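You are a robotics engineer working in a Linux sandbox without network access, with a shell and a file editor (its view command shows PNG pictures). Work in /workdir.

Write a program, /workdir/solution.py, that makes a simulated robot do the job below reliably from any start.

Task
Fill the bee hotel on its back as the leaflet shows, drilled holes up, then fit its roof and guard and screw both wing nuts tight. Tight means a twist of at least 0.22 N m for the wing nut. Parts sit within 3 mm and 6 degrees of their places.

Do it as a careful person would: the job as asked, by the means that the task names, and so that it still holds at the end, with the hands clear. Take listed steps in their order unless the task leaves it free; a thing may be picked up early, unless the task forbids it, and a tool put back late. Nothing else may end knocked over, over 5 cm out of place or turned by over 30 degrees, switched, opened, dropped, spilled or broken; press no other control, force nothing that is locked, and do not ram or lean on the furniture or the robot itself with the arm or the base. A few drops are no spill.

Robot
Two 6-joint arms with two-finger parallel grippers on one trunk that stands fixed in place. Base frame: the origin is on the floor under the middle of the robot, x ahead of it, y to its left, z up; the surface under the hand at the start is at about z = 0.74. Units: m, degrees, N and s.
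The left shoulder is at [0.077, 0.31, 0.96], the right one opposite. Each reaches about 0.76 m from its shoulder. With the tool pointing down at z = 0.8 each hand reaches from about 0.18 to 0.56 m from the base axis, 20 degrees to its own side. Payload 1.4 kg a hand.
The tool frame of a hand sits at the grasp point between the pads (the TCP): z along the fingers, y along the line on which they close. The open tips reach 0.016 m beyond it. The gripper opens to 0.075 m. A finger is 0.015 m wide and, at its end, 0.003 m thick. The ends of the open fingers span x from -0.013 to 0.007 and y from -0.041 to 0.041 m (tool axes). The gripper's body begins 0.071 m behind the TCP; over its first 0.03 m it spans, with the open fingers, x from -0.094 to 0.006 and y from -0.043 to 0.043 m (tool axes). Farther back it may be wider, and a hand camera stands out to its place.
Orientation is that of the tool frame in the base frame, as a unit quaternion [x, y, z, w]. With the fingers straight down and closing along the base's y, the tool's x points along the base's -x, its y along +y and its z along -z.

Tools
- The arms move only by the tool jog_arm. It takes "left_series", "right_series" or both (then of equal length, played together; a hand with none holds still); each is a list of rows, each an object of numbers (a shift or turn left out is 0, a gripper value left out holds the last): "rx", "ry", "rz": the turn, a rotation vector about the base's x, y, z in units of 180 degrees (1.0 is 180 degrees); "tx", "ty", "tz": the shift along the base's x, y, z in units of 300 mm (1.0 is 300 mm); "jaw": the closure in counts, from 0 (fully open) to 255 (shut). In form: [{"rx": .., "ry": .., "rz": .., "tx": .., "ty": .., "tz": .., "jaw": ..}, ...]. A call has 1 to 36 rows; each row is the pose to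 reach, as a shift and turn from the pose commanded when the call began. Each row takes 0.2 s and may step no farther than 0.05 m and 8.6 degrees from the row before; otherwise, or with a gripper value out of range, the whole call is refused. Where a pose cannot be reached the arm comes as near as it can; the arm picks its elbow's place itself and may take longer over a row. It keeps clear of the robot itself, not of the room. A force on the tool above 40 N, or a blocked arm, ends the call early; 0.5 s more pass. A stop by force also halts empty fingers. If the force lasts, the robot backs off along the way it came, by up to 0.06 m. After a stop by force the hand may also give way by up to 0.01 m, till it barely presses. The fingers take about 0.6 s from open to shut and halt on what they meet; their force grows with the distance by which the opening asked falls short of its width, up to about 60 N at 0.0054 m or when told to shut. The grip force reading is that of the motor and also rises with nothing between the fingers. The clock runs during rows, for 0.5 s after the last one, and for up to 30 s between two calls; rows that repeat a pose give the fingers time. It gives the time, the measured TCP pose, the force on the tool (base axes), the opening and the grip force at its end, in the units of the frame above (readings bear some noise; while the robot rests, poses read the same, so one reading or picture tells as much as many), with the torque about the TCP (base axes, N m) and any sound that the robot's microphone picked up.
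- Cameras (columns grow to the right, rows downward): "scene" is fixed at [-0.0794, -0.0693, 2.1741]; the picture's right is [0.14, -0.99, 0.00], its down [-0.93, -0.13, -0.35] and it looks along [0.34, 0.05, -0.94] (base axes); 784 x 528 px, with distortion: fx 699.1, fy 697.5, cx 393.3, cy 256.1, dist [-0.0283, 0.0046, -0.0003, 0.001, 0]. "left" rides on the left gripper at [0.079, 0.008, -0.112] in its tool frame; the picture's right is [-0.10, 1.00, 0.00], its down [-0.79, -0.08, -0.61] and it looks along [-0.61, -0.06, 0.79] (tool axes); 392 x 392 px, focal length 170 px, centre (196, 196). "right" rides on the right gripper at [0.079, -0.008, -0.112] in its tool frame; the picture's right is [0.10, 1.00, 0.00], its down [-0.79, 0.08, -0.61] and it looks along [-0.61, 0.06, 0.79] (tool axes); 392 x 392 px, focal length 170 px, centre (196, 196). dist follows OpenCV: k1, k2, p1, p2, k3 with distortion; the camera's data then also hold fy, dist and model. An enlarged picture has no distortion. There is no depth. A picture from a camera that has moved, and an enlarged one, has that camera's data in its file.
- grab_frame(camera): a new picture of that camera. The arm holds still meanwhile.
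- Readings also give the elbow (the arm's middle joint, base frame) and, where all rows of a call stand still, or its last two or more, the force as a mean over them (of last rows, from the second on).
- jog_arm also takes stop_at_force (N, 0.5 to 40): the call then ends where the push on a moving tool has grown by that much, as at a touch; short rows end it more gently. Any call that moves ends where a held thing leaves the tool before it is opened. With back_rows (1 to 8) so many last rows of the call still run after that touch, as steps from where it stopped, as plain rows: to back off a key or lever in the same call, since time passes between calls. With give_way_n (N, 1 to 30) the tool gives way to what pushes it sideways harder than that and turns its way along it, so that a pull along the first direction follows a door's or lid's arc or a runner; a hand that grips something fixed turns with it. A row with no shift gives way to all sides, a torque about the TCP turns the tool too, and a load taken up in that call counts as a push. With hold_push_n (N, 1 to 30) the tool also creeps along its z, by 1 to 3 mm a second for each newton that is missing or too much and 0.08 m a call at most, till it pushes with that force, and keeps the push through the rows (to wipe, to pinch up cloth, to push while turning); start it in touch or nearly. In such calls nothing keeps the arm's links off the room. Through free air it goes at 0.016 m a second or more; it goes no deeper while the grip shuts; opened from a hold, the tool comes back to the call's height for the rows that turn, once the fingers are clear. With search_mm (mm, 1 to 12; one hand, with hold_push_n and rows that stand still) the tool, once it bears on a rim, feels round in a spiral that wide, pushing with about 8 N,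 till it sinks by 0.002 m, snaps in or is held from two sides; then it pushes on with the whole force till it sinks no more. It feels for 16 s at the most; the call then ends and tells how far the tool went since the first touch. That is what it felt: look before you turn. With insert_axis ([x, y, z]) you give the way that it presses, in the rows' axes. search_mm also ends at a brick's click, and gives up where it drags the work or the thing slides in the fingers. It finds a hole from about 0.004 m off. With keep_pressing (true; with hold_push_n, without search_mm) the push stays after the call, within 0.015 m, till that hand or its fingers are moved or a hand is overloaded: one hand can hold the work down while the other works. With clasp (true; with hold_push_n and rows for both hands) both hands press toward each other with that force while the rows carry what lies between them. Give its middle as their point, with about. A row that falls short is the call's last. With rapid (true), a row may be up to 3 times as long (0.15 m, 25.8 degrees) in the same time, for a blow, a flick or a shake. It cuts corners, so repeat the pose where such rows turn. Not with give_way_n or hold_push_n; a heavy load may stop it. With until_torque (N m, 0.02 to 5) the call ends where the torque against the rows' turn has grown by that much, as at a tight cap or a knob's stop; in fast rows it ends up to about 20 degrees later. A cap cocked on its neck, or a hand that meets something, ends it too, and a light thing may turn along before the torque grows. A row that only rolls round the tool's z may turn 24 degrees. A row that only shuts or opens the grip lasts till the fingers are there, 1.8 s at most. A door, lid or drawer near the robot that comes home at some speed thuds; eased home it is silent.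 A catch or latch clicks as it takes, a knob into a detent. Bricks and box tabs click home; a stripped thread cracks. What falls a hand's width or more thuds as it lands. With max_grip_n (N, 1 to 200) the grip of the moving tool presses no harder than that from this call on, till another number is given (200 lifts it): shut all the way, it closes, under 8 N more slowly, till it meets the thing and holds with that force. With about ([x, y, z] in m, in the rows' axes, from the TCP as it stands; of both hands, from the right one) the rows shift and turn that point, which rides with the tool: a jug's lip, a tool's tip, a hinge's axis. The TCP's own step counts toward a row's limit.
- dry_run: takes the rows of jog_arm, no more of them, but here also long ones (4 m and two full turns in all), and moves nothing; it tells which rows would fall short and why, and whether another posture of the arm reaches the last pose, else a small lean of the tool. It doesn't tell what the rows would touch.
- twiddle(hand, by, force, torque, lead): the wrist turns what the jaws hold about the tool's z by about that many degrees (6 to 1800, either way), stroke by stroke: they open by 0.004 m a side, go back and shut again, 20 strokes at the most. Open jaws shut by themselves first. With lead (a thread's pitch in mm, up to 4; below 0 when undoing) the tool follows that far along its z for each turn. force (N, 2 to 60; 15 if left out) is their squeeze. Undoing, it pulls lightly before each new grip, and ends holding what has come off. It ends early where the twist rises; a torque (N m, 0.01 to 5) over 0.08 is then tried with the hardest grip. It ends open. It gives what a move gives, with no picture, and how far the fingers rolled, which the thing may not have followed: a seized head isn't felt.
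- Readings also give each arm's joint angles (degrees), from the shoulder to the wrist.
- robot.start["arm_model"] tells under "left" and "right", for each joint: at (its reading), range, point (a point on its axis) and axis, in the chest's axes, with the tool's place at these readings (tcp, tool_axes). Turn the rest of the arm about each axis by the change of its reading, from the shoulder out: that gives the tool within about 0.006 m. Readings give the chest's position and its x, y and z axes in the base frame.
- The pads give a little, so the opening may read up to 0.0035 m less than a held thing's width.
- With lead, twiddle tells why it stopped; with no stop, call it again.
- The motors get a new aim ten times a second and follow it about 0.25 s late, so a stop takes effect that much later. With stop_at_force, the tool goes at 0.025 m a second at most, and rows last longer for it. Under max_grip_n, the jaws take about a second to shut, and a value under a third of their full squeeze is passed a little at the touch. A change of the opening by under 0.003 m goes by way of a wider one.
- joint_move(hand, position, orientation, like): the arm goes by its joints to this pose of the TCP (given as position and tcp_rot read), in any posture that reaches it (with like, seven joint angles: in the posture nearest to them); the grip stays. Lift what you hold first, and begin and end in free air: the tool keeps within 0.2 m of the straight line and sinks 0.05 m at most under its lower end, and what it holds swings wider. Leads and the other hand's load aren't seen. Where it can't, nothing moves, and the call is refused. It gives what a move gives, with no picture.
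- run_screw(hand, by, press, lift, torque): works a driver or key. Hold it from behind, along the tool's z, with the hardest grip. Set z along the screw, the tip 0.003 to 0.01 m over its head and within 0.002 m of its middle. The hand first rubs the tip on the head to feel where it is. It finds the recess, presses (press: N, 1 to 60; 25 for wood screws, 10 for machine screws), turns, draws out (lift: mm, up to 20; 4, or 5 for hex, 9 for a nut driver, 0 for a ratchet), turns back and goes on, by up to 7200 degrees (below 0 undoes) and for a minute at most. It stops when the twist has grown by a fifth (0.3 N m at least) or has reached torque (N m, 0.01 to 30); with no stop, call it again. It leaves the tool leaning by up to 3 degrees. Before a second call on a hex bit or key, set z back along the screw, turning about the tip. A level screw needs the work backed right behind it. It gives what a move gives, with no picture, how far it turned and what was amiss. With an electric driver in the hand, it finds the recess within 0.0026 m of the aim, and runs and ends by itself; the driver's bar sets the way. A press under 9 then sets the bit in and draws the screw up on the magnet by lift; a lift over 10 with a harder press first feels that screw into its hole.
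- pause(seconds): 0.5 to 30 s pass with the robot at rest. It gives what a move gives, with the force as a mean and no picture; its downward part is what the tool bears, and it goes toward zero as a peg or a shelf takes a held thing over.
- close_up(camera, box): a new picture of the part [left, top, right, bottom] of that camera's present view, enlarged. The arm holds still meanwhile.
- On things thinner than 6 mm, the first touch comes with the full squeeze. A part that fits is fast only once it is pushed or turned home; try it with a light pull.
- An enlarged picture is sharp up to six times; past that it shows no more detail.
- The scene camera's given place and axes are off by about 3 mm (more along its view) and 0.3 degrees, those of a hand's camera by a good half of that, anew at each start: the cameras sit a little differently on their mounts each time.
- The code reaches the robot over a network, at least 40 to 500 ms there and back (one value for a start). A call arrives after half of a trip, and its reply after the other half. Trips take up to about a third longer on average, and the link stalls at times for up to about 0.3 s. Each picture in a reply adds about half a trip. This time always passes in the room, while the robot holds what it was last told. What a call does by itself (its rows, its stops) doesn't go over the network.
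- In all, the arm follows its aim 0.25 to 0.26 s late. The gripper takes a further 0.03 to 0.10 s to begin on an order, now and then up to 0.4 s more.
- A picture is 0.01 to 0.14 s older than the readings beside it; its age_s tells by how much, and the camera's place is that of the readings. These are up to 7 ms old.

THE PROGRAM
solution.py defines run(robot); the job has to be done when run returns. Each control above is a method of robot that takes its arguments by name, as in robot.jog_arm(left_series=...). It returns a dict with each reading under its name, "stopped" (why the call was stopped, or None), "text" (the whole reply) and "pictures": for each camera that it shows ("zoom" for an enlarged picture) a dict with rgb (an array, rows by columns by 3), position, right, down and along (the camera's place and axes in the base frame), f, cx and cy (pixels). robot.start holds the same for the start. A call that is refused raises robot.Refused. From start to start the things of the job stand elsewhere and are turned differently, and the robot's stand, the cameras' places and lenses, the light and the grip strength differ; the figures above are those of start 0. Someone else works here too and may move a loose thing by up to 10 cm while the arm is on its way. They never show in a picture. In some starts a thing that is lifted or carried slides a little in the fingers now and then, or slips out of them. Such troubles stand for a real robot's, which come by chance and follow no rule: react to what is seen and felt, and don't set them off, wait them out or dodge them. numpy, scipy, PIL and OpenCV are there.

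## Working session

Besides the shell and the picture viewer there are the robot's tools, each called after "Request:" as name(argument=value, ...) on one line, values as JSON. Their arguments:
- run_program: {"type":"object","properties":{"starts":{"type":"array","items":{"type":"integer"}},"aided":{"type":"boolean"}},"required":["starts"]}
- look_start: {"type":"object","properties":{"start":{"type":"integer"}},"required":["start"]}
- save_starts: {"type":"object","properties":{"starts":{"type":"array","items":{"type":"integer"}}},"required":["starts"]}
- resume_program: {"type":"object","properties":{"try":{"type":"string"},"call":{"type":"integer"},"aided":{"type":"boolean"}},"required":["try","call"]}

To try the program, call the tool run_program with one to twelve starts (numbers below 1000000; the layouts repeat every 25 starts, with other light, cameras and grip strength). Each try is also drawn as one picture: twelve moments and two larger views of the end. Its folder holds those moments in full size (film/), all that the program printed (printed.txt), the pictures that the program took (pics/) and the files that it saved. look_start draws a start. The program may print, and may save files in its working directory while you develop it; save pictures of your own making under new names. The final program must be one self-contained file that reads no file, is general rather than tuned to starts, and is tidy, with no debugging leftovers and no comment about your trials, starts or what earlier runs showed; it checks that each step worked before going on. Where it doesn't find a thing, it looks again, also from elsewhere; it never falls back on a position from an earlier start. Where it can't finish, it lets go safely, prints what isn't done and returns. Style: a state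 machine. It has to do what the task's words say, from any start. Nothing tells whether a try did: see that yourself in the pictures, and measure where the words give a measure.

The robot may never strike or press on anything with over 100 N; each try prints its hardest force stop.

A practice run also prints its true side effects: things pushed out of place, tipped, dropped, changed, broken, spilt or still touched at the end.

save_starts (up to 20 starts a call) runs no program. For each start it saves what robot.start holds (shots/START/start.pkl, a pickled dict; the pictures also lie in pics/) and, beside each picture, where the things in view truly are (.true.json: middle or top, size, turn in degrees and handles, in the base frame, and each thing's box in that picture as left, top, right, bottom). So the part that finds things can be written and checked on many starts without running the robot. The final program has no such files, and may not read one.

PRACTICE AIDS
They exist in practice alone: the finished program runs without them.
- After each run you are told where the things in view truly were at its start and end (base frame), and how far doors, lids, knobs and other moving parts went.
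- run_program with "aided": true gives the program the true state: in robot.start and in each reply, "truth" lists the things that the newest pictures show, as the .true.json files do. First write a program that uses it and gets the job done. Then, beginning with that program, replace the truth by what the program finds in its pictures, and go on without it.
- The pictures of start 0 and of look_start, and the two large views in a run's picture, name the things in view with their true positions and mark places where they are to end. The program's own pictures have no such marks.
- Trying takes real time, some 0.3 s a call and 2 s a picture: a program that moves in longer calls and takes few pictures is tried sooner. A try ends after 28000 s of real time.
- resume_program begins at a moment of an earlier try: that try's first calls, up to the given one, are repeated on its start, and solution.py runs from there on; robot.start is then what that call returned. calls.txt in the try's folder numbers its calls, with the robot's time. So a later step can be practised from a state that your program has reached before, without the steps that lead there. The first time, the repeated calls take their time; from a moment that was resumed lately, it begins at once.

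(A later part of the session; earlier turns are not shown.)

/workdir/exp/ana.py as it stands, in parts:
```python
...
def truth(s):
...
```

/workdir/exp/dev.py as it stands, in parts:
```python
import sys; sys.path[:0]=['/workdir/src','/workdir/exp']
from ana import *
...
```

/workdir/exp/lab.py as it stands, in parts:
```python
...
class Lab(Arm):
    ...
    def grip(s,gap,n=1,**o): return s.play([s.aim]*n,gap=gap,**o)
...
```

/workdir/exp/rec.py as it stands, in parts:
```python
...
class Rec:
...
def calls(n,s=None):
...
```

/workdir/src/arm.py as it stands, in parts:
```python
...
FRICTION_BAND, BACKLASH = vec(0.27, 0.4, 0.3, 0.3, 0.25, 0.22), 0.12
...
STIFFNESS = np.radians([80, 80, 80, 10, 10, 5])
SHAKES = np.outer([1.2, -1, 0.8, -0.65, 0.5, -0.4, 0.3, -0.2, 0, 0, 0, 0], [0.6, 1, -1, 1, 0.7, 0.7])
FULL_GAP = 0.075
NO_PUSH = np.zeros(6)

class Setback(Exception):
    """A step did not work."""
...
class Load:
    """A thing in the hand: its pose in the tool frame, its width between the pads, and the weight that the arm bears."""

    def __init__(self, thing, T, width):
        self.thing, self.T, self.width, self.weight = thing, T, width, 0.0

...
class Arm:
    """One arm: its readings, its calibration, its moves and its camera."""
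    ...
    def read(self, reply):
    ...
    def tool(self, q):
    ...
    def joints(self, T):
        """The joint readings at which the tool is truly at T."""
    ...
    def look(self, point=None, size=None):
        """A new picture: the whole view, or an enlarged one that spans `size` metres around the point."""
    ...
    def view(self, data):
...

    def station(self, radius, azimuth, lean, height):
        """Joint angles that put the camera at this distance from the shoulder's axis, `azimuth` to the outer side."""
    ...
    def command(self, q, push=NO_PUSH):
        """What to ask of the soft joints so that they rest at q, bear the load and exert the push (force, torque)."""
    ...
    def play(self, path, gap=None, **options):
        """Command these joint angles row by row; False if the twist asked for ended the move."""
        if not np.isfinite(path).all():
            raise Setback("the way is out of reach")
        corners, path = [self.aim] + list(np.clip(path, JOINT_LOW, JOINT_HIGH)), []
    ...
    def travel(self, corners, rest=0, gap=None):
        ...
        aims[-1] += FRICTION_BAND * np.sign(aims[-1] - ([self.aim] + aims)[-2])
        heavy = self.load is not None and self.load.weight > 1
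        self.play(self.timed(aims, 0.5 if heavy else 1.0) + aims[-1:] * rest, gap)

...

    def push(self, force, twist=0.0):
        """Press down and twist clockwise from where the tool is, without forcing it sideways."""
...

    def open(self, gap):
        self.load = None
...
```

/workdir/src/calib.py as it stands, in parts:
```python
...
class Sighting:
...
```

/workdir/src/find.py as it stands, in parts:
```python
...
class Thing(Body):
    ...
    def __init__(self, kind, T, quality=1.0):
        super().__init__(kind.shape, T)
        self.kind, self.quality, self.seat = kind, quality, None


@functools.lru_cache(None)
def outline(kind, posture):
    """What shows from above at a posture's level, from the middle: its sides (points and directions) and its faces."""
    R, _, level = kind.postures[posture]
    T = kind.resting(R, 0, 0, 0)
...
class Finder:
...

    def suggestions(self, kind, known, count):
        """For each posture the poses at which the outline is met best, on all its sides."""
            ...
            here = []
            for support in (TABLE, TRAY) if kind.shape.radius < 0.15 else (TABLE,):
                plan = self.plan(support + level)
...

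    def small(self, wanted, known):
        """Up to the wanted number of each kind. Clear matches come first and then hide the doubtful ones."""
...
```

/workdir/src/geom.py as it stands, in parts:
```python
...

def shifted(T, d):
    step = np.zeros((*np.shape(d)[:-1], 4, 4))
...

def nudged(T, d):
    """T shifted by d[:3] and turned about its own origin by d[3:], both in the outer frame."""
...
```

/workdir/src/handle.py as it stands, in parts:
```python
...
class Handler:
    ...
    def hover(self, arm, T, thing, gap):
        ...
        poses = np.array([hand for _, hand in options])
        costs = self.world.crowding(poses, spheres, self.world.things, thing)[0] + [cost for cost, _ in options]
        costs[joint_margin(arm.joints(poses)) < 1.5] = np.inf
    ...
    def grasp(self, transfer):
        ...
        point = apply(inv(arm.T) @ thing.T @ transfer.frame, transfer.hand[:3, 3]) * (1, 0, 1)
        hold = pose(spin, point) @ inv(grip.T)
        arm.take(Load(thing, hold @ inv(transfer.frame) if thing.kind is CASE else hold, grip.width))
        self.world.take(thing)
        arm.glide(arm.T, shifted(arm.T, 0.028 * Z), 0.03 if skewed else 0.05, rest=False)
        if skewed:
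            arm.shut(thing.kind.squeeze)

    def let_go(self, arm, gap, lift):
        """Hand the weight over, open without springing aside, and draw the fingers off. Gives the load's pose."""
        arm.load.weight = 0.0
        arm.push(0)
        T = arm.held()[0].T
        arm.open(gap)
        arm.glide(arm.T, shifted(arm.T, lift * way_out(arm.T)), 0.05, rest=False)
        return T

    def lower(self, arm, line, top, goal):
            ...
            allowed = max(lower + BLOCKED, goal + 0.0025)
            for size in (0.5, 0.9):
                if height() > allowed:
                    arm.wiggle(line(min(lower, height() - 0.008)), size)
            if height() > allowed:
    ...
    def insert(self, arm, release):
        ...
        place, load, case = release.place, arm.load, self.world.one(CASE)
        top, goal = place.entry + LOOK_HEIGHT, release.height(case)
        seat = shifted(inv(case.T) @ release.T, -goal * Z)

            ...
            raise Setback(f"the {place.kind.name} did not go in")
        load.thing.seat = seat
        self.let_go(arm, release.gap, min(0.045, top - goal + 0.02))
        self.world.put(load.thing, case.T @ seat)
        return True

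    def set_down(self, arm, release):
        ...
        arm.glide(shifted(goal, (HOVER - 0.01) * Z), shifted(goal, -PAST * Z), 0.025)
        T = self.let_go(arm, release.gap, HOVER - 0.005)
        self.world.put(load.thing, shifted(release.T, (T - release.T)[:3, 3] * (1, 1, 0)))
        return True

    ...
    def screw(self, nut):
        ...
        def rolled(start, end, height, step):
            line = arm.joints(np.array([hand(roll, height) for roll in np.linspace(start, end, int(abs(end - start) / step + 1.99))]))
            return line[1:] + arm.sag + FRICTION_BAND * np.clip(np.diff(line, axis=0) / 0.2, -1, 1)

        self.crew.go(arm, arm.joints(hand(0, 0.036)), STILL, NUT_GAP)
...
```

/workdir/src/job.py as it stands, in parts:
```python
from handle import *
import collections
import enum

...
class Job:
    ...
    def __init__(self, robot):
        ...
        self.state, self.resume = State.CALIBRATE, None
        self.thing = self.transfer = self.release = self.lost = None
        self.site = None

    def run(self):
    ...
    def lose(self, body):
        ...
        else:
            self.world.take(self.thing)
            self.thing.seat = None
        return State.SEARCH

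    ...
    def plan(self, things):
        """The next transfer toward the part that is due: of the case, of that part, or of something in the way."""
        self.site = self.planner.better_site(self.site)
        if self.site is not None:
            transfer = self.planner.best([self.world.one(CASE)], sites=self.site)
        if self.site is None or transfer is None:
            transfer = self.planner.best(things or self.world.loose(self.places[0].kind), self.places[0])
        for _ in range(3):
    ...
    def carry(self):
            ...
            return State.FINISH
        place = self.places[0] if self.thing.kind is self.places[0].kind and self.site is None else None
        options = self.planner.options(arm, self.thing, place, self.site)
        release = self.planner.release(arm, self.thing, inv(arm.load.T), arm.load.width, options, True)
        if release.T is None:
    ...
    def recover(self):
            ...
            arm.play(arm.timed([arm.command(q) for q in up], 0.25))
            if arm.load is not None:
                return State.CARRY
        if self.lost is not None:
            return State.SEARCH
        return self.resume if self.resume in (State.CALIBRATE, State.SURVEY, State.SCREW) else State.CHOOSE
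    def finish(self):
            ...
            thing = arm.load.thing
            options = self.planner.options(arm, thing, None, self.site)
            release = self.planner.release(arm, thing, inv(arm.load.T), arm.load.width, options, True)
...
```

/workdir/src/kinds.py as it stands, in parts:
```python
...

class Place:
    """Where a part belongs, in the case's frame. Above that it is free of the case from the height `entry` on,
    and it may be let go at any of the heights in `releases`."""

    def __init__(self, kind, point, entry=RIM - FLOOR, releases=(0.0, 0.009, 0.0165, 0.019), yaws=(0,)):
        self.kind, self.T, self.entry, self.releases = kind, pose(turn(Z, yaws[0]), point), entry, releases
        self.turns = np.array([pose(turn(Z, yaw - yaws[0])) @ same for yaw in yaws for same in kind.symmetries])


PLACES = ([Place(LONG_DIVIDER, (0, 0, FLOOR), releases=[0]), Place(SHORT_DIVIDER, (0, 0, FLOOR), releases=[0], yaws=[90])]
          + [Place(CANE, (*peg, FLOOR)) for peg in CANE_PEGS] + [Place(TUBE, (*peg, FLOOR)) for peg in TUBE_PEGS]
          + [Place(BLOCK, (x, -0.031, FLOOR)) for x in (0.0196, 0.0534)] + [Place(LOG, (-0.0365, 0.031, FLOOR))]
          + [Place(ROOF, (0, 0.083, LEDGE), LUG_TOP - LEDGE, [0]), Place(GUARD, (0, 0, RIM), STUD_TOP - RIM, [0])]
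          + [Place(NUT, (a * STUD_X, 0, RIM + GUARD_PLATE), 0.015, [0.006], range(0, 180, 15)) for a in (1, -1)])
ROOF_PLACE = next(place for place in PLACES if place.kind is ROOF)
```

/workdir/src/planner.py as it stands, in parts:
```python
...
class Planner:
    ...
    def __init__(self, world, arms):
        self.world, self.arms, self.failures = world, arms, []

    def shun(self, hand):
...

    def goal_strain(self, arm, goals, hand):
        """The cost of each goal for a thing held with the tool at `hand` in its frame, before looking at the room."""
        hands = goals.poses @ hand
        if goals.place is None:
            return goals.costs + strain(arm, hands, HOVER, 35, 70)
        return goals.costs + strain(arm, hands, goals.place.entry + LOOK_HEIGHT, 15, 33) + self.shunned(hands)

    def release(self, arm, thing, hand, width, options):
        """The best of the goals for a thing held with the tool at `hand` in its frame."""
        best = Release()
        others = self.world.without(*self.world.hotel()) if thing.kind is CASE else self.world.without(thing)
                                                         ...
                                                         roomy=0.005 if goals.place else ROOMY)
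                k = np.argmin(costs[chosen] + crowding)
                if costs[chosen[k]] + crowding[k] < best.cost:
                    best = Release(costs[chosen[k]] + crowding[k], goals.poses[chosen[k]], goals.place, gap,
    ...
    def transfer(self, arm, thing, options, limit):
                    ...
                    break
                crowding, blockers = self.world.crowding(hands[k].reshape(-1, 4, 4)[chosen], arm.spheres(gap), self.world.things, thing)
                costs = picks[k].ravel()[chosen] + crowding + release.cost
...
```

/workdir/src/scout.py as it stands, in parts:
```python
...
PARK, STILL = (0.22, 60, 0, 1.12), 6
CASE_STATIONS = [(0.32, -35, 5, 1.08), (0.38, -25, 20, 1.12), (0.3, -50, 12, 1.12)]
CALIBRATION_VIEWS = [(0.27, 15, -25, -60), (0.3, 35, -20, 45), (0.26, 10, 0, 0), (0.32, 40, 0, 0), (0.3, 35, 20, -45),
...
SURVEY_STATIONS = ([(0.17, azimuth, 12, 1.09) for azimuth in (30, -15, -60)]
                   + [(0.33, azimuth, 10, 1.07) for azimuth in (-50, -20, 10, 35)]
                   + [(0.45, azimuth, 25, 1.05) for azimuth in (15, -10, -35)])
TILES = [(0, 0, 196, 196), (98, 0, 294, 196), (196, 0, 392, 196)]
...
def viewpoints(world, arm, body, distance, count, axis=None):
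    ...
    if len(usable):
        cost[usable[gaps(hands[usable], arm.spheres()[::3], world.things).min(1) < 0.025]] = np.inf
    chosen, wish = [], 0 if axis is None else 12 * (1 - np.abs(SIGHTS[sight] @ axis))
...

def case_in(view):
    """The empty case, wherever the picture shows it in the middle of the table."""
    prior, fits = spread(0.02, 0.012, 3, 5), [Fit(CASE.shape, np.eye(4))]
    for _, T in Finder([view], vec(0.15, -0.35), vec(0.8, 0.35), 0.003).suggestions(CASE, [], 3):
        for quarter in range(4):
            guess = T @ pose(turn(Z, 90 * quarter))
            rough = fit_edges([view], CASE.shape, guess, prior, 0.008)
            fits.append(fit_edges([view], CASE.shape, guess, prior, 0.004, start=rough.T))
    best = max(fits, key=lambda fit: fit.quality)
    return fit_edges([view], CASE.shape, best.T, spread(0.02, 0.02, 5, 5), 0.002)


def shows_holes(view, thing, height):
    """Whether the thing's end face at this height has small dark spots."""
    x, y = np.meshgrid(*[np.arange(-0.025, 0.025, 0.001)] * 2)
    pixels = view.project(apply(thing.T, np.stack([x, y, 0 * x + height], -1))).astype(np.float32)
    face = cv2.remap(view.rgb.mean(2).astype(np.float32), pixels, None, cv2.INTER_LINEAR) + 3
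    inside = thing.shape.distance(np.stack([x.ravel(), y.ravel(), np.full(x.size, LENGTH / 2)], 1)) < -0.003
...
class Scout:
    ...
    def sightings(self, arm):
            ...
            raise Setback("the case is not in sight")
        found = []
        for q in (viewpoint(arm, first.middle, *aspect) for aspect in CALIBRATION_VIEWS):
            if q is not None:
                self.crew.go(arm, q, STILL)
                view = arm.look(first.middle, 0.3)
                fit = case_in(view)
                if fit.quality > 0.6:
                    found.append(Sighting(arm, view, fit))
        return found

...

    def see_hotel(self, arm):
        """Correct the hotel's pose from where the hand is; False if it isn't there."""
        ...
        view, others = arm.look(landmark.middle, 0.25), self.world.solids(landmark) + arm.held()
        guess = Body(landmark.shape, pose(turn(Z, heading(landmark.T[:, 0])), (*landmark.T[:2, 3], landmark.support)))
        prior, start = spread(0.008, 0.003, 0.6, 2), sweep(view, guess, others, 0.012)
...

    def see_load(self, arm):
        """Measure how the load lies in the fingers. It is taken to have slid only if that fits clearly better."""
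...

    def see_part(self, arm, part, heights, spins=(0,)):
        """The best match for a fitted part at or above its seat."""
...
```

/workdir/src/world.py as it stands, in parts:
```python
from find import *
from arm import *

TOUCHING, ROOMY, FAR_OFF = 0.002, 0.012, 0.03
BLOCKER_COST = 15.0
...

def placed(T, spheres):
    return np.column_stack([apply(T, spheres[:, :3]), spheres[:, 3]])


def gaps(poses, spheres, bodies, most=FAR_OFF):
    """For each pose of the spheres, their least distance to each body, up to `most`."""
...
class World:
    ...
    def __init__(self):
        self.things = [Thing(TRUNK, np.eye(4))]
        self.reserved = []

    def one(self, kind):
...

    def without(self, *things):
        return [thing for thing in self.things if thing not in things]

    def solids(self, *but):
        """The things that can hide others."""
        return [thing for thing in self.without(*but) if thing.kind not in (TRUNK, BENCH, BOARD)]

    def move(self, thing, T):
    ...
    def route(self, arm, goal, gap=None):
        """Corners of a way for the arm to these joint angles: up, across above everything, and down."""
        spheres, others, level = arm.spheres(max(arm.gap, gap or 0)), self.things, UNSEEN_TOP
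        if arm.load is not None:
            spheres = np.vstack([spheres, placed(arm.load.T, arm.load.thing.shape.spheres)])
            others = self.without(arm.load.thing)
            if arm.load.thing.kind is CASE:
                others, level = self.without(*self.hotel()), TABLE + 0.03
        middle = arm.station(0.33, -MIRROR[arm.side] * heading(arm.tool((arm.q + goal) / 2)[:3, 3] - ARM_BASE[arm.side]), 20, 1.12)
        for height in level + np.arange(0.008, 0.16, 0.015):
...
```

```bash
cd /workdir; df -h . | tail -1; du -sh runs; tail -3 runs/015_start7/calls.txt; head -3 runs/023_start7/calls.txt;  tail -2 runs/023_start7/calls.txt; python - <<'E'
def sub(f,*pairs):
    s=open(f).read()
    for a,b in zip(pairs[::2],pairs[1::2]):
        assert s.count(a)>=1,(f,a)
        s=s.replace(a,b)
    open(f,'w').write(s)
sub('src/geom.py','''def nudged(T, d):''','''def levelled(T, z):
    return pose(turn(Z, heading(T[:, 0])), (*T[:2, 3], z))


def nudged(T, d):''')
sub('src/arm.py','''    """A thing in the hand: its pose in the tool frame, its width between the pads, and the weight that the arm bears."""''',
'''    """A thing in the hand: its pose in the tool frame as gripped and as last seen, its width, and the weight borne."""''',
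'''        self.thing, self.T, self.width, self.weight = thing, T, width, 0.0''','''        self.thing, self.gripped, self.T, self.width, self.weight = thing, T, T, width, thing.kind.weight''',
'''    def station(self''','''    def outline(self, gap=None):
        """Balls that fill the hand and its load, in the tool frame."""
        load = [placed(self.load.T, self.load.thing.shape.spheres)] if self.load else []
        return np.vstack([self.spheres(gap), *load])

    def held(self):
        return [Body(self.load.thing.shape, self.T @ self.load.T)] if self.load else []

    def station(self''',
'''    def push(self''','''    def led(self, poses):
        """Rows through these tool poses that lead each joint by its friction."""
        line = self.joints(np.array(poses))
        return [self.command(q) + FRICTION_BAND * np.clip((q - last) / 0.2, -1, 1) for last, q in zip(line, line[1:])]

    def wiggle(self, T, radius):
        """Circle round T, widening and narrowing again, and rock about the vertical meanwhile."""
        self.play(self.led([nudged(T, radius * math.sin(s) * vec(math.cos(6 * s), math.sin(6 * s), 0, 0, 0, 5 * math.sin(9 * s)))
                            for s in np.linspace(0, math.pi, 24)]))

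    def push(self''',
'''    def open(self, gap):''','''    def take(self, load):
        self.load = load
        if load.weight > HEAVY:
            self.push(0)

    def open(self, gap):''',
'''self.load.weight > 1
''','''self.load.weight > HEAVY
''','''FULL_GAP = 0.075
''','''FULL_GAP, HEAVY = 0.075, 1.0
''')
sub('src/geom.py','''def shifted(T, d):''','''def placed(T, spheres):
    return np.column_stack([apply(T, spheres[:, :3]), spheres[:, 3]])


def shifted(T, d):''')
sub('src/world.py','''def placed(T, spheres):
    return np.column_stack([apply(T, spheres[:, :3]), spheres[:, 3]])


''','','''from arm import *
''','''from arm import *
import collections
''','''        self.reserved = []
''','''        self.in_hand, self.reserved = [], []
''','''    def without(self, *things):
        return [thing for thing in self.things if thing not in things]
''','''    def landmark(self):
        """The piece by which the hotel is seen best."""
        return next((part for part in self.hotel() if part.kind is GUARD), self.one(CASE))

    def missing(self, wanted):
        return wanted - collections.Counter(thing.kind for thing in self.things if thing.seat is None)

    def without(self, *things):
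        """What stands on the table, but for these things."""
        return [thing for thing in self.things if thing not in things and thing not in self.in_hand]

    def known(self, *but):
        return self.without(self.one(TRUNK), *but)
''','''        return [thing for thing in self.without(*but) if thing.kind not in (TRUNK, BENCH, BOARD)]
''','''        return [thing for thing in self.known(*but) if thing.kind not in GROUND]

    def take(self, thing):
        self.in_hand = self.hotel() if thing.kind is CASE else [thing]

    def put(self, thing, T):
        self.in_hand = []
        self.move(thing, T)

    def forget(self, thing):
        self.in_hand = []
        self.things = self.without(thing)

    def reserve(self, site):
        """Keep the room free that the case and its roof take at this pose."""
        self.reserved = [Body(CASE.shape, site), Body(ROOF.shape, site @ ROOF_PLACE.T)]
''','''        spheres, others, level = arm.spheres(max(arm.gap, gap or 0)), self.things, UNSEEN_TOP
        if arm.load is not None:
            spheres = np.vstack([spheres, placed(arm.load.T, arm.load.thing.shape.spheres)])
            others = self.without(arm.load.thing)
            if arm.load.thing.kind is CASE:
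                others, level = self.without(*self.hotel()), TABLE + 0.03
''','''        spheres, others = arm.outline(max(arm.gap, gap or 0)), self.without()
        level = TABLE + 0.03 if self.one(CASE) in self.in_hand else UNSEEN_TOP
''')
sub('src/find.py','''        self.kind, self.quality, self.seat = kind, quality, None
''','''        self.kind, self.quality, self.seat = kind, quality, None

    @property
    def support(self):
        """The height at which a piece of the hotel rests."""
        return TABLE if self.seat is None else TABLE + self.seat[2, 3]
''','''def suggestions(self, kind, known, count):''','''def suggestions(self, kind, known, count, supports=(TABLE, TRAY)):''',
'''for support in (TABLE, TRAY) if kind.shape.radius < 0.15 else (TABLE,):''','''for support in supports if kind.shape.radius < 0.15 else (TABLE,):''',
'''    def small(self''','''    def again(self, thing, known, hotel=()):
        """The best match for a thing that was seen near here before. A piece of the hotel takes the others along."""
        def confirmed(T, leans):
            riders = [Thing(part.kind, T @ inv(thing.T) @ part.T) for part in hotel if part is not thing]
            return self.confirm(thing.kind, T, known + riders, leans)

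        found = [confirmed(thing.T, False)]
        if found[0].quality < 0.72:
            for _, T in self.suggestions(thing.kind, known, 3, (thing.support,) if hotel else (TABLE, TRAY)):
                reversed_ = hotel and T[:3, 0] @ thing.T[:3, 0] < 0
                found.append(confirmed(T @ pose(turn(Z, 180)) if reversed_ else T, thing.kind in DRILLED))
        return max(found, key=lambda match: match.quality)

    def small(self''')
sub('src/kinds.py','''class Place:
    """Where a part belongs, in the case's frame. Above that it is free of the case from the height `entry` on,
    and it may be let go at any of the heights in `releases`."""

    def __init__(self, kind, point, entry=RIM - FLOOR, releases=(0.0, 0.009, 0.0165, 0.019), yaws=(0,)):
        self.kind, self.T, self.entry, self.releases = kind, pose(turn(Z, yaws[0]), point), entry, releases
''','''class Place:
    """Where a part belongs, in the case's frame, and how far aside it may be and still go in. Above that it is free of
    the case from the height `entry` on, and it may be let go at any of the heights in `releases`."""

    def __init__(self, kind, point, play, entry=RIM - FLOOR, releases=(0.0, 0.009, 0.0165, 0.019), yaws=(0,)):
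        self.kind, self.T, self.play, self.entry, self.releases = kind, pose(turn(Z, yaws[0]), point), play, entry, releases
''','''PLACES = ([Place(LONG_DIVIDER, (0, 0, FLOOR), releases=[0]), Place(SHORT_DIVIDER, (0, 0, FLOOR), releases=[0], yaws=[90])]
          + [Place(CANE, (*peg, FLOOR)) for peg in CANE_PEGS] + [Place(TUBE, (*peg, FLOOR)) for peg in TUBE_PEGS]
          + [Place(BLOCK, (x, -0.031, FLOOR)) for x in (0.0196, 0.0534)] + [Place(LOG, (-0.0365, 0.031, FLOOR))]
          + [Place(ROOF, (0, 0.083, LEDGE), LUG_TOP - LEDGE, [0]), Place(GUARD, (0, 0, RIM), STUD_TOP - RIM, [0])]
          + [Place(NUT, (a * STUD_X, 0, RIM + GUARD_PLATE), 0.015, [0.006], range(0, 180, 15)) for a in (1, -1)])
ROOF_PLACE = next(place for place in PLACES if place.kind is ROOF)
''','''ROOF_PLACE = Place(ROOF, (0, 0.083, LEDGE), 0.0012, RIM - LEDGE - 0.004, [0])
PLACES = [Place(LONG_DIVIDER, (0, 0, FLOOR), 0.0007, STUD_TOP - FLOOR - 0.004, [0]),
          Place(SHORT_DIVIDER, (0, 0, FLOOR), 0.0007, releases=[0], yaws=[90]),
          *(Place(CANE, (*peg, FLOOR), 0.0023) for peg in CANE_PEGS),
          *(Place(TUBE, (*peg, FLOOR), 0.0022) for peg in TUBE_PEGS),
          *(Place(BLOCK, (x, -0.031, FLOOR), 0.0012) for x in (0.0196, 0.0534)),
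          Place(LOG, (-0.0365, 0.031, FLOOR), 0.002),
          ROOF_PLACE,
          Place(GUARD, (0, 0, RIM), 0.0007, STUD_TOP - RIM, [0]),
          *(Place(NUT, (a * STUD_X, 0, RIM + GUARD_PLATE), 0.0008, 0.015, [0.006], range(0, 180, 15)) for a in (1, -1))]
''')
sub('src/planner.py','''        self.world, self.arms, self.failures = world, arms, []
''','''        self.world, self.arms, self.failures, self.settled = world, arms, [], None
''','''    def goal_strain(self''','''    def better_sites(self):
        """The sites to which the case should be moved; None if it may stay, which holds until it is found elsewhere."""
        case = self.world.one(CASE)
        if self.settled is None or norm(difference(case.T, self.settled) * np.repeat([1, 0.1], 3)) > 0.02:
            sites, bother = self.sites(), 4 if self.world.hotel() == [case] else 15
            if sites.costs.min(initial=np.inf) + bother < self.site_costs(case.T[None])[0][0]:
                return sites
            self.settled = case.T
        return None

    def goal_strain(self''',
'''        hands = goals.poses @ hand
        if goals.place is None:
            return goals.costs + strain(arm, hands, HOVER, 35, 70)
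        return goals.costs + strain(arm, hands, goals.place.entry + LOOK_HEIGHT, 15, 33) + self.shunned(hands)
''','''        hands = goals.poses @ hand
        costs = goals.costs + self.shunned(hands)
        if arm.load is not None:
            costs += (3 - (hands[:, :3, :3] * arm.T[:3, :3]).sum((1, 2))) / 8
        if goals.place is None:
            return costs + strain(arm, hands, HOVER, 35, 70)
        return costs + strain(arm, hands, goals.place.entry + LOOK_HEIGHT, 15, 33)
''','''                k = np.argmin(costs[chosen] + crowding)
''','''                if arm.load is not None:
                    crowding[[bool(goals.blockers[k] + row) for k, row in zip(chosen, blockers)]] = np.inf
                k = np.argmin(costs[chosen] + crowding)
''','''arm.spheres(gap), self.world.things, thing)''','''arm.spheres(gap), self.world.without(), thing)''')
sub('src/scout.py','''        guess = Body(landmark.shape, pose(turn(Z, heading(landmark.T[:, 0])), (*landmark.T[:2, 3], landmark.support)))''',
'''        guess = Body(landmark.shape, levelled(landmark.T, landmark.support))''','''arm.spheres()[::3], world.things)''','''arm.spheres()[::3], world.without())''')
sub('src/handle.py','''self.world.crowding(poses, spheres, self.world.things, thing)''','''self.world.crowding(poses, spheres, self.world.without(), thing)''',
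'''        hold = pose(spin, point) @ inv(grip.T)
        arm.take(Load(thing, hold @ inv(transfer.frame) if thing.kind is CASE else hold, grip.width))
        self.world.take(thing)
''','''        self.world.take(thing)
        arm.take(Load(thing, pose(spin, point) @ inv(grip.T), grip.width))
''','''for size in (0.5, 0.9):''','''for radius in (0.002, 0.0035):''','''height() - 0.008)), size)''','''height() - 0.006)), radius)''',
'''        top, goal = place.entry + LOOK_HEIGHT, release.height(case)
''','''        top = place.entry + LOOK_HEIGHT
        goal = apply(inv(case.T) @ release.T, load.thing.shape.middle)[2] - apply(place.T, load.thing.shape.middle)[2]
''','''        load.thing.seat = seat
        self.let_go(arm, release.gap, min(0.045, top - goal + 0.02))
        self.world.put(load.thing, case.T @ seat)
''','''        self.let_go(arm, release.gap, min(0.045, top - goal + 0.02), seat)
''','''    def let_go(self, arm, gap, lift):
        """Hand the weight over, open without springing aside, and draw the fingers off. Gives the load's pose."""
        arm.load.weight = 0.0
        arm.push(0)
        T = arm.held()[0].T
        arm.open(gap)
        arm.glide(arm.T, shifted(arm.T, lift * way_out(arm.T)), 0.05, rest=False)
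        return T
''','''    def let_go(self, arm, gap, lift, seat=None):
        """Hand the weight over, open without springing aside, and draw the fingers off."""
        thing, arm.load.weight = arm.load.thing, 0.0
        arm.push(0)
        thing.seat = seat
        self.world.put(thing, arm.held()[0].T if seat is None else self.world.one(CASE).T @ seat)
        arm.open(gap)
        arm.glide(arm.T, shifted(arm.T, lift * way_out(arm.T)), 0.05, rest=False)
''','''        T = self.let_go(arm, release.gap, HOVER - 0.005)
        self.world.put(load.thing, shifted(release.T, (T - release.T)[:3, 3] * (1, 1, 0)))
''','''        self.let_go(arm, release.gap, HOVER - 0.005)
        self.world.move(load.thing, shifted(release.T, (load.thing.T - release.T)[:3, 3] * (1, 1, 0)))
''','''            line = arm.joints(np.array([hand(roll, height) for roll in np.linspace(start, end, int(abs(end - start) / step + 1.99))]))
            return line[1:] + arm.sag + FRICTION_BAND * np.clip(np.diff(line, axis=0) / 0.2, -1, 1)
''','''            return arm.led([hand(roll, height) for roll in np.linspace(start, end, math.ceil(abs(end - start) / step) + 1)])
''')
sub('src/job.py','''import collections
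''','','''            self.world.take(self.thing)
            self.thing.seat = None
''','''            self.world.forget(self.thing)
''','''        self.site = self.planner.better_site(self.site)
        if self.site is not None:
            transfer = self.planner.best([self.world.one(CASE)], sites=self.site)
        if self.site is None or transfer is None:
            transfer''','''        case, self.sites = self.world.one(CASE), self.planner.better_sites()
        transfer = self.sites and self.planner.best([case], sites=self.sites)
        self.world.reserve(transfer.release.T if transfer else case.T)
        if transfer is None:
            self.sites = None
            transfer''','''        self.thing = self.transfer = self.release = self.lost = None
        self.site = None
''','''        self.thing = self.transfer = self.release = self.sites = self.lost = None
''','self.site is None else','self.sites is None else','place, self.site)','place, self.sites)','None, self.site)','None, self.sites)','options, True)','options)')
E
cat > exp/devrun.py <<'E'
# development wrapper: logs, overlays, state pickles, resume
import os; os.environ['OMP_NUM_THREADS']='1'; os.environ['OPENBLAS_NUM_THREADS']='1'
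import sys; sys.path[:0]=['/workdir/src','/workdir/exp']
import pickle,time,glob,fcntl,traceback,functools
import job as J, scout as S, handle as H, kinds as K, arm as A, find as F, planner as P, fit as FT
from job import *
from rec import Rec,calls
cv2.setNumThreads(1); np.set_printoptions(precision=1,suppress=True,linewidth=200)
KINDS={k.name:k for k in vars(K).values() if isinstance(k,Kind)}
OBJ={('kind',n):k for n,k in KINDS.items()}; OBJ.update({('shape',n):k.shape for n,k in KINDS.items()}); OBJ.update({('place',i):p for i,p in enumerate(PLACES)})
IDS={id(o):k for k,o in OBJ.items()}
class Pk(pickle.Pickler):
    def persistent_id(s,o): return ('robot',0) if o is G.robot else IDS.get(id(o))
class Up(pickle.Unpickler):
    def persistent_load(s,k): return G.robot if k[0]=='robot' else OBJ[tuple(k)]
class G: robot=None; log=None; job=None; view=None; base=0; pics=True; fits=[]
def mm(d): return np.round(d*np.repeat([1000,57.3],3),1)
def log(*a): print(*a,file=G.log,flush=True)
def clock(): return max(a.reply['clock'] for a in G.job.crew.arms)
def ncall(): return G.base+G.robot.n
def draw(v,bodies,others=(),scale=1.5,col=(0,255,255)):
    im=cv2.resize(v.rgb,None,fx=scale,fy=scale,interpolation=cv2.INTER_CUBIC)
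    for b in bodies:
        try: Pt,_,_=visible_edges(v,b,[o for o in others if o is not b])
        except Exception: continue
        for u in v.project(apply(b.T,Pt)): cv2.circle(im,(int((u[0]+.5)*scale*16-8),int((u[1]+.5)*scale*16-8)),12,col,-1,cv2.LINE_AA,4)
    return im
def snap(tag,v,bodies,others=()):
    if G.pics: cv2.imwrite('ov/%04d_%s.jpg'%(ncall(),tag),draw(v,bodies,others)[...,::-1],[1,88])
def where(t): return '%s (%.3f %.3f %.3f) yaw %.0f tilt %.0f'%(t.kind.name,*t.middle,heading(t.T[:,0]),angle_between(t.T[:3,2],Z))
def wrap_(cls,name):
    def deco(f):
        orig=getattr(cls,name); setattr(cls,name,lambda *a,**k:f(orig,*a,**k))
    return deco
@wrap_(Arm,'view')
def _(o,s,d): G.view=o(s,d); return G.view
def _fit(*a,**k): f=FT.fit_edges(*a,**k); G.fits.append(f); G.fits=G.fits[-30:]; return f
S.fit_edges=_fit
@wrap_(Scout,'glance')
def _(o,s,arm,t):
    T=t.T; r=o(s,arm,t); f=G.fits[-1]; log('    glance',ncall(),'q%.2f'%f.quality,mm(difference(f.T,T))); snap('glance',G.view,[f],s.world.solids(t)); return r
@wrap_(Scout,'see_hotel')
def _(o,s,arm):
    t=s.world.landmark(); T=t.T; r=o(s,arm); f=G.fits[-1]; G.hotel='hotel %d q%.2f %s'%(ncall(),f.quality,mm(difference(f.T,T)))
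    if not arm.load or not r: log('    '+G.hotel)
    snap('hotel',G.view,[f],s.world.solids(t)+arm.held()); return r
@wrap_(Scout,'see_load')
def _(o,s,arm):
    T=arm.load.gripped; r=o(s,arm); b=arm.held()[0]; rel=G.job.release; e=''
    if rel is not None and rel.place:
        c=s.world.one(CASE).T; foot=b.middle-b.T[:3,2]*np.sign(b.T[2,2])*b.shape.half[2]; want=apply(rel.place.T,b.shape.middle*(1,1,0))
        e='foot %s'%((apply(inv(c),foot)-want)*1000)
    log('   ',getattr(G,'hotel',''),'load q%.2f'%r,mm(difference(arm.load.T,T)),'SLID' if arm.load.gripped is not T else '',e); G.hotel=''; snap('load',G.view,[b],s.world.solids()); return r
@wrap_(Scout,'see_part')
def _(o,s,arm,t,*a):
    f=o(s,arm,t,*a); log('    part',ncall(),'q%.2f'%f.quality,mm(difference(f.T,t.T))); snap('part',G.view,[f],s.world.solids(t)); return f
@wrap_(Finder,'again')
def _(o,s,t,*a):
    f=o(s,t,*a); log('    again',ncall(),'q%.2f'%f.quality,len(s.views),mm(np.r_[f.middle-t.middle,difference(f.T,t.T)[3:]]))
    for k,v in enumerate(s.views[:3] if len(s.views)<9 else []): snap('again%d'%k,v,[f])
    return f
@wrap_(Scout,'add')
def _(o,s,finder,w):
    before=list(s.world.things); t0=time.process_time(); o(s,finder,w)
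    log('    found',', '.join('%s(%.3f %.3f t%.0f q%.2f)'%(t.kind.name.split()[-1],*t.middle[:2],angle_between(t.T[:3,2],Z),t.quality) for t in s.world.things if t not in before or t.kind in FIXED[1:] and len(finder.views)>9),'missing',{k.name:n for k,n in s.world.missing(w).items()},'%.0fs'%(time.process_time()-t0))
    if G.pics:
        p=finder.plan(TRAY+.03); im=np.clip((p.colour**2-.02)*300,0,255).astype(np.uint8)
        for t in s.world.known():
            for u in ((apply(t.T,t.shape.points)[:,:2]-p.low)/p.cell).astype(int): cv2.circle(im,(int(u[1]),int(u[0])),0,(0,255,255))
        cv2.imwrite('ov/%04d_plan.jpg'%ncall(),im[::-1,::-1,::-1])
_cal=S.calibrate
def cal(f):
    r=_cal(f); log('    calib',r[1],*[(a.side,a.offsets,a.shift*1000) for a in G.job.crew.arms]); return r
S.calibrate=cal
@wrap_(Job,'plan')
def _(o,s,things):
    t0=time.process_time(); t=o(s,things)
    if t is None: log('    plan NONE')
    elif s.state is State.INSPECT or t.thing is not s.thing:
        rel=t.release; log('    plan',t.arm.side[0],where(t.thing),'r%.2f lean %.0f skew %.0f gap %.0f ->'%(norm((t.thing.middle-ARM_BASE[t.arm.side])[:2]),lean_of(t.T),math.degrees(norm(difference(t.hand,t.grip.T)[3:])),t.gap*1e3),'place' if rel.place else 'spot (%.2f %.2f) yaw %.0f tilt %.0f'%(*rel.T[:2,3],heading(rel.T[:,0]),angle_between(rel.T[:3,2],Z)),'lean %.0f cost %.1f %.1fs'%(lean_of(rel.T@t.grip.T),t.cost,time.process_time()-t0))
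    return t
@wrap_(Handler,'grasp')
def _(o,s,t):
    e=mm(difference(t.arm.T,t.T))
    try: o(s,t)
    finally: log('    grasp',ncall(),e,'gap %.1f of %.1f'%(t.arm.gap*1e3,t.grip.width*1e3),'sag',t.arm.sag)
@wrap_(Handler,'lower')
def _(o,s,arm,line,top,goal):
    G.trace=[]; G.line=(line,goal)
    try: r=o(s,arm,line,top,goal)
    finally: G.line=None
    log('    lower',ncall(),'goal %.0f'%(goal*1e3),'ok' if r else 'STUCK',' '.join(G.trace)); return r
G.line=None
for nm in ('glide','wiggle'):
    def mk(nm):
        def f(o,s,*a,**k):
            o(s,*a,**k)
            if G.line:
                line,goal=G.line; c=G.job.world.one(CASE).T; b=s.load.thing.shape; pt=np.r_[b.middle[:2],b.middle[2]-b.half[2]*np.sign((s.T@s.load.T)[2,2])]
                d=c[:3,:3].T@(apply(s.T@s.load.T,pt)-apply(line(goal)@s.load.T,pt))*1000; G.trace.append('%s(%.1f %.1f %.0f)'%('w' if nm=='wiggle' else '',d[0],d[1],d[2]+goal*1000))
        return f
    wrap_(Arm,nm)(mk(nm))
@wrap_(Handler,'tighten')
def _(o,s,arm):
    q=arm.q[5]; n=ncall(); G.tw=[]; r=o(s,arm); log('    tighten',n,r,'q6 %.0f -> %.0f'%(q,arm.q[5]),' '.join(G.tw)); G.tw=None; return r
G.tw=None
@wrap_(Arm,'push')
def _(o,s,f,t=0.0):
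    o(s,f,t)
    if G.tw is not None and t: G.tw.append('%.2f'%(MIRROR[s.side]*(s.aim-s.sag-s.q)[5]*STIFFNESS[5]))
@wrap_(Arm,'read')
def _(o,s,r):
    o(s,r)
    if G.log and r is not G.robot.start:
        for l in r['text'].split('\n'):
            if any(w in l for w in ('sound','heard','stopped','out of reach')): log('      !',ncall(),l[:170])
@wrap_(Job,'setback')
def _(o,s,t): log('  SETBACK',ncall(),type(t).__name__,t); return o(s,t)
@wrap_(Finder,'sole')
def _(o,s,*a): hold_lock(s); return o(s,*a)
G.lock=None
def hold_lock(finder):
    if len(finder.views)>9 and G.lock is None: G.lock=open('/tmp/lock%d'%(os.getpid()%2),'w'); fcntl.flock(G.lock,fcntl.LOCK_EX)
class Stop(Exception): pass
def load_state(name,n):
    return Up(open('/workdir/runs/%s/st/%04d.pkl'%(name,n),'rb')).load()
def main(robot,resume=None,stop=None,edit=None):
    G.robot=Rec(robot); G.log=open('log.txt','w'); os.makedirs('ov',exist_ok=True); os.makedirs('st',exist_ok=True)
    if resume: G.job=load_state(*resume); G.base=resume[1]
    else: G.job=Job(G.robot)
    if edit: edit(G.job)
    last=[None]
    def enter(name):
        def f(o,s):
            if G.lock: G.lock.close(); G.lock=None
            if last[0]!=ncall(): last[0]=ncall(); Pk(open('st/%04d.pkl'%ncall(),'wb')).dump(s)
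            if name!='choose' or True: log('%s %d t%.0f cpu%.0f #%d'%(name.upper(),ncall(),clock(),time.process_time(),len(PLACES)-len(s.places)))
            if stop and stop(s) or os.path.exists('/workdir/STOP') or os.path.exists('STOP'): raise Stop
            return o(s)
        return f
    for st in State:
        if st is not State.END: wrap_(Job,st.name.lower())(enter(st.name.lower()))
    try: G.job.run()
    except Stop: print('stopped')
    except Exception: log(traceback.format_exc()); print(traceback.format_exc()[-500:])
    log('END',ncall(),'t%.0f cpu%.0f'%(clock(),time.process_time()))
E
cat > solution.py <<'E'
import sys; sys.path[:0]=['/workdir/exp']
from devrun import *
def run(robot): main(robot)
E
cat > exp/t26.py <<'E'
from devrun import *
from dev import truth
for s in [0,26,52,78,4,30,56,7,33,59,10,36]:
    t=[t for t in truth(s) if t['name']=='hotel case'][0]; C=calls(15,s); out=[]; t0=time.time()
    class R: start=C[0][2]
    arms={h:Arm(R,h) for h in ARM_BASE}
    for n,kw,r in C[1:]:
        if n=='note' and kw=='result': break
        if n in('grab_frame','close_up'):
            f=case_in(arms[kw['camera']].view(list(r['pictures'].values())[0])); bad=abs(wrap(heading(f.T[:,0])-t['yaw']))>8 or norm(f.T[:2,3]-t['centre'][:2])>.03
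            out.append('%.2f%s'%(f.quality,'!' if bad else ''))
    print(s,*out,'%.0fs'%(time.time()-t0))
E
python exp/t26.py
```

```text
/dev/vda        252G  3.5G   78G   5% /
1.7G	runs
112 160.8 s close_up
113 161.2 s close_up
114 164.0 s jog_arm
1 1.1 s joint_move
2 3.1 s joint_move
3 7.8 s jog_arm
227 445.7 s jog_arm
228 452.3 s jog_arm
0 0.71 0.77 0.79 0.79 0.84 0.81 0.79 0.76 0.60 0.39! 0.76 0.42! 0.34 0.37! 10s
26 0.88 0.87 0.92 0.91 0.94 0.91 0.89 0.86 0.90 0.88 0.86 0.90 0.88 0.89 10s
52 0.90 0.90 0.64 0.92 0.91 0.72 0.80 0.83 0.93 0.90 0.89 0.89 0.91 0.84 10s
78 0.87 0.91 0.92 0.89 0.43 0.91 0.91 0.84 0.90 0.49! 0.89 0.47 0.55 0.48 11s
4 0.89 0.41 0.49 0.91 0.40 0.36! 0.93 0.87 0.88 0.92 0.89 0.93 0.92 0.85 11s
30 0.88 0.90 0.91 0.90 0.49 0.45! 0.55 0.89 0.94 0.57 0.89 0.93 0.48 0.56 11s
56 0.82 0.85 0.58 0.88 0.90 0.88 0.90 0.87 0.89 0.88 0.89 0.42! 0.92 0.88 10s
7 0.79 0.77 0.86 0.81 0.92 0.51 0.88 0.83 0.90 0.50 0.84 0.49 0.90 0.82 11s
33 0.84 0.89 0.68 0.89 0.37! 0.92 0.91 0.84 0.92 0.92 0.90 0.94 0.89 0.88 12s
59 0.83 0.82 0.90 0.89 0.88 0.88 0.83 0.86 0.91 0.46! 0.86 0.87 0.85 0.91 12s
10 0.87 0.87 0.57 0.90 0.57 0.89 0.87 0.84 0.86 0.86 0.86 0.42 0.89 0.89 12s
36 0.88 0.87 0.94 0.87 0.50 0.52 0.92 0.85 0.86 0.84 0.89 0.87 0.88 0.82 10s
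```

```bash
cd /workdir; cat > exp/sub.py <<'E'
def sub(f,*pairs):
    f='/workdir/'+f; s=open(f).read()
    for a,b in zip(pairs[::2],pairs[1::2]):
        assert s.count(a)>=1,(f,a)
        s=s.replace(a,b)
    open(f,'w').write(s)
E
python - <<'E'
import sys; sys.path[:0]=['exp']
from sub import sub
s=open('src/scout.py').read(); a=s.index('def case_in'); b=s.index('def shows_holes')
sub('src/scout.py',s[a:b],'''def case_in(view):
    """The empty case, wherever the picture shows it in the middle of the table; the arm may still be uncalibrated."""
    def fitted(guess):
        prior = spread(0.02, 0.012, 3, 5)
        return fit_edges([view], CASE.shape, guess, prior, 0.004, start=fit_edges([view], CASE.shape, guess, prior, 0.009).T)

    suggested = Finder([view], vec(0.15, -0.35), vec(0.8, 0.35), 0.004).suggestions(CASE, [], 4)
    best, guesses = Fit(CASE.shape, np.eye(4)), [T @ pose(turn(Z, yaw)) for _, T in suggested for yaw in range(0, 360, 90)]
    for _ in range(3):
        best = max([best, *map(fitted, guesses)], key=lambda fit: fit.quality)
        if best.quality > 0.76:
            break
        guesses = [best.T @ pose(turn(Z, yaw), 0.014 * way) for yaw in (0, 180) for way in (0 * X, X, -X, Y, -Y, Z, -Z)]
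    return fit_edges([view], CASE.shape, best.T, spread(0.02, 0.02, 5, 5), 0.002)


''')
E
python exp/t26.py
```

```text
0 0.71 0.77 0.79 0.79 0.85 0.81 0.79 0.76 0.80 0.38! 0.76 0.85 0.86 0.35! 16s
26 0.88 0.87 0.92 0.91 0.94 0.91 0.89 0.86 0.90 0.88 0.86 0.89 0.88 0.89 11s
52 0.90 0.90 0.90 0.92 0.91 0.51 0.93 0.83 0.93 0.90 0.89 0.89 0.91 0.83 13s
78 0.87 0.91 0.92 0.89 0.92 0.91 0.91 0.84 0.90 0.58 0.89 0.93 0.91 0.85 15s
4 0.89 0.89 0.94 0.91 0.93 0.92 0.93 0.87 0.88 0.92 0.89 0.93 0.92 0.85 13s
30 0.88 0.90 0.91 0.90 0.92 0.53 0.91 0.89 0.94 0.63 0.89 0.93 0.91 0.85 15s
56 0.82 0.85 0.91 0.88 0.90 0.88 0.90 0.87 0.89 0.88 0.89 0.91 0.92 0.88 12s
7 0.79 0.77 0.86 0.81 0.92 0.88 0.88 0.83 0.90 0.88 0.84 0.89 0.90 0.82 13s
33 0.85 0.89 0.92 0.90 0.70 0.92 0.91 0.84 0.92 0.92 0.90 0.94 0.89 0.88 12s
59 0.83 0.82 0.90 0.89 0.88 0.88 0.82 0.86 0.91 0.88 0.86 0.87 0.85 0.91 11s
10 0.87 0.60 0.91 0.90 0.90 0.89 0.87 0.84 0.86 0.86 0.86 0.90 0.89 0.89 12s
36 0.88 0.87 0.94 0.87 0.94 0.90 0.92 0.85 0.86 0.84 0.89 0.87 0.88 0.82 11s
```

```bash
cd /workdir; python - <<'E'
import sys; sys.path[:0]=['exp']
from sub import sub
sub('src/scout.py','def case_in(view):','def case_in(view, expected=()):',
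'''    best, guesses = Fit(CASE.shape, np.eye(4)), [T @ pose(turn(Z, yaw)) for _, T in suggested for yaw in range(0, 360, 90)]
''','''    guesses = [*expected, *(T @ pose(turn(Z, yaw)) for _, T in suggested for yaw in range(0, 360, 90))]
    best = Fit(CASE.shape, np.eye(4))
''','''        found = []
        for q in (viewpoint(arm, first.middle, *aspect) for aspect in CALIBRATION_VIEWS):
            if q is not None:
                self.crew.go(arm, q, STILL)
                view = arm.look(first.middle, 0.3)
                fit = case_in(view)
                if fit.quality > 0.6:
                    found.append(Sighting(arm, view, fit))
''','''        found, case = [], Body(CASE.shape, first.T)
        for aspect in CALIBRATION_VIEWS:
            q = viewpoint(arm, case.middle, *aspect)
            if q is not None:
                self.crew.go(arm, q, STILL)
                view = arm.look(case.middle, 0.3)
                fit = case_in(view, [case.T])
                if fit.quality > 0.68:
                    found.append(Sighting(arm, view, fit))
                    case.T = calibrate(found)[0]
''')
sub('exp/devrun.py',"r=_cal(f); log('    calib',r[1],*[(a.side,a.offsets,a.shift*1000) for a in G.job.crew.arms]); return r",
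"r=_cal(f)\n    if len({x.arm for x in f})>1: log('    calib',r[1],*[(a.side,a.offsets,a.shift*1000) for a in G.job.crew.arms])\n    return r")
E
cat > exp/fake.py <<'E'
# kinematic stand-in that only checks that the code runs up to the first pictures
from devrun import *
C=calls(15,7)
class R:
    start=C[0][2]
    class Refused(Exception): pass
j=Job(R); a=j.crew.arms[0]
for a in j.crew.arms:
    a.q=a.station(*PARK)
    for st in CASE_STATIONS+SURVEY_STATIONS:
        q=a.station(*st); r=j.world.route(a,q); a.q=q; print(len(r),'%.0f'%joint_margin(q),end='; ')
    print()
for p in ((.45,.2),(.25,.1),(.75,.45),(.62,.0),(.3,.6)):
    a=j.crew.arms[0]; t0=time.time(); b=Body(CANE.shape,pose(None,(*p,TRAY)))
    for d,n in ((.21,2),(.29,4)):
        V=viewpoints(j.world,a,b,d,n); E=[(a.tool(q)@a.camera)[:3,3]-b.middle for q in V]
        print(p,[('%.2f'%norm(e),'%.0f'%angle_between(e,Z),'%.0f'%heading(e)) for e in E],'%.2fs'%(time.time()-t0))
E
python exp/fake.py
```

```text
1 5; Traceback (most recent call last):
  File "/workdir/exp/fake.py", line 11, in <module>
    q=a.station(*st); r=j.world.route(a,q); a.q=q; print(len(r),'%.0f'%joint_margin(q),end='; ')
                        ~~~~~~~~~~~~~^^^^^
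  File "/workdir/src/world.py", line 135, in route
    poses = np.array([arm.tool(q) for q in joint_steps([up[-1], *detour, down[0]])])
                                           ~~~~~~~~~~~^^^^^^^^^^^^^^^^^^^^^^^^^^^^
  File "/workdir/src/arm.py", line 42, in joint_steps
    steps += list(np.linspace(a, b, int(np.abs(b - a).max() / 3) + 2)[1:])
                                    ~~~^^^^^^^^^^^^^^^^^^^^^^^^^
ValueError: cannot convert float NaN to integer
```

```bash
cd /workdir; python - <<'E'
import sys; sys.path[:0]=['exp']
from devrun import *
C=calls(15,7)
class R:
    start=C[0][2]
j=Job(R); a=j.crew.arms[0]
for z in (1.03,1.05,1.07,1.09,1.12):
  for lean in (5,12,20,30):
    ok=[r for r in np.arange(.1,.6,.01) if joint_margin(a.station(r,0,lean,z))>4]
    print(z,lean,'%.2f-%.2f'%(ok[0],ok[-1]) if ok else None,end=' | ')
  print()
E
```

```text
1.03 5 0.10-0.37 | 1.03 12 0.10-0.38 | 1.03 20 0.10-0.40 | 1.03 30 0.10-0.42 | 
1.05 5 0.10-0.35 | 1.05 12 0.10-0.37 | 1.05 20 0.10-0.39 | 1.05 30 0.10-0.41 | 
1.07 5 0.10-0.33 | 1.07 12 0.10-0.36 | 1.07 20 0.10-0.38 | 1.07 30 0.10-0.40 | 
1.09 5 0.10-0.31 | 1.09 12 0.10-0.34 | 1.09 20 0.10-0.36 | 1.09 30 0.10-0.39 | 
1.12 5 0.10-0.26 | 1.12 12 0.10-0.30 | 1.12 20 0.10-0.34 | 1.12 30 0.10-0.36 | 
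```

```bash
cd /workdir; python - <<'E'
import sys; sys.path[:0]=['exp']
from sub import sub
sub('src/scout.py','(0.38, -25, 20, 1.12), (0.3, -50, 12, 1.12)','(0.34, -25, 20, 1.1), (0.28, -50, 12, 1.1)','(0.33, azimuth, 10, 1.07)','(0.31, azimuth, 10, 1.07)','(0.45, azimuth, 25, 1.05)','(0.39, azimuth, 27, 1.04)')
sub('src/world.py','''        spheres, others = arm.outline(''','''        if joint_margin(goal) < -1:
            raise Setback("the goal is out of reach")
        spheres, others = arm.outline(''','arm.station(0.33, ','arm.station(0.3, ')
E
python exp/fake.py
```

```text
1 5; 1 12; 1 13; 1 20; 1 20; 1 20; 1 15; 1 15; 1 15; 1 15; 1 14; 1 14; 1 14; 
1 5; 1 11; 1 13; 1 20; 1 20; 1 20; 1 15; 1 15; 1 15; 1 15; 1 14; 1 14; 1 14; 
(0.45, 0.2) [('0.21', '18', '-150'), ('0.21', '35', '120')] 0.01s
(0.45, 0.2) [('0.29', '18', '-150'), ('0.29', '35', '120'), ('0.29', '50', '-120'), ('0.29', '50', '180')] 0.02s
(0.25, 0.1) [('0.21', '0', '-48'), ('0.21', '50', '60')] 0.01s
(0.25, 0.1) [('0.29', '0', '-48'), ('0.29', '50', '60'), ('0.29', '50', '180'), ('0.29', '50', '120')] 0.03s
(0.75, 0.45) [('0.21', '50', '-180'), ('0.21', '50', '-150')] 0.01s
(0.75, 0.45) [('0.29', '50', '-150'), ('0.33', '50', '150'), ('0.29', '50', '-150'), ('0.33', '50', '150')] 0.02s
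(0.62, 0.0) [('0.21', '50', '150'), ('0.21', '35', '120')] 0.01s
(0.62, 0.0) [('0.29', '50', '180'), ('0.29', '50', '120'), ('0.29', '35', '180'), ('0.29', '35', '120')] 0.02s
(0.3, 0.6) [('0.21', '18', '-60'), ('0.21', '35', '-150')] 0.01s
(0.3, 0.6) [('0.29', '35', '-90'), ('0.29', '18', '-180'), ('0.29', '50', '-150'), ('0.29', '50', '-60')] 0.02s
```

```bash
cd /workdir; cat > solution.py <<'E'
import sys; sys.path[:0]=['/workdir/exp']
from devrun import *
def run(robot): main(robot,stop=lambda j:j.tries['setbacks']>2 or len(j.places)<len(PLACES)-3)
E
```

```text
(no output)
```

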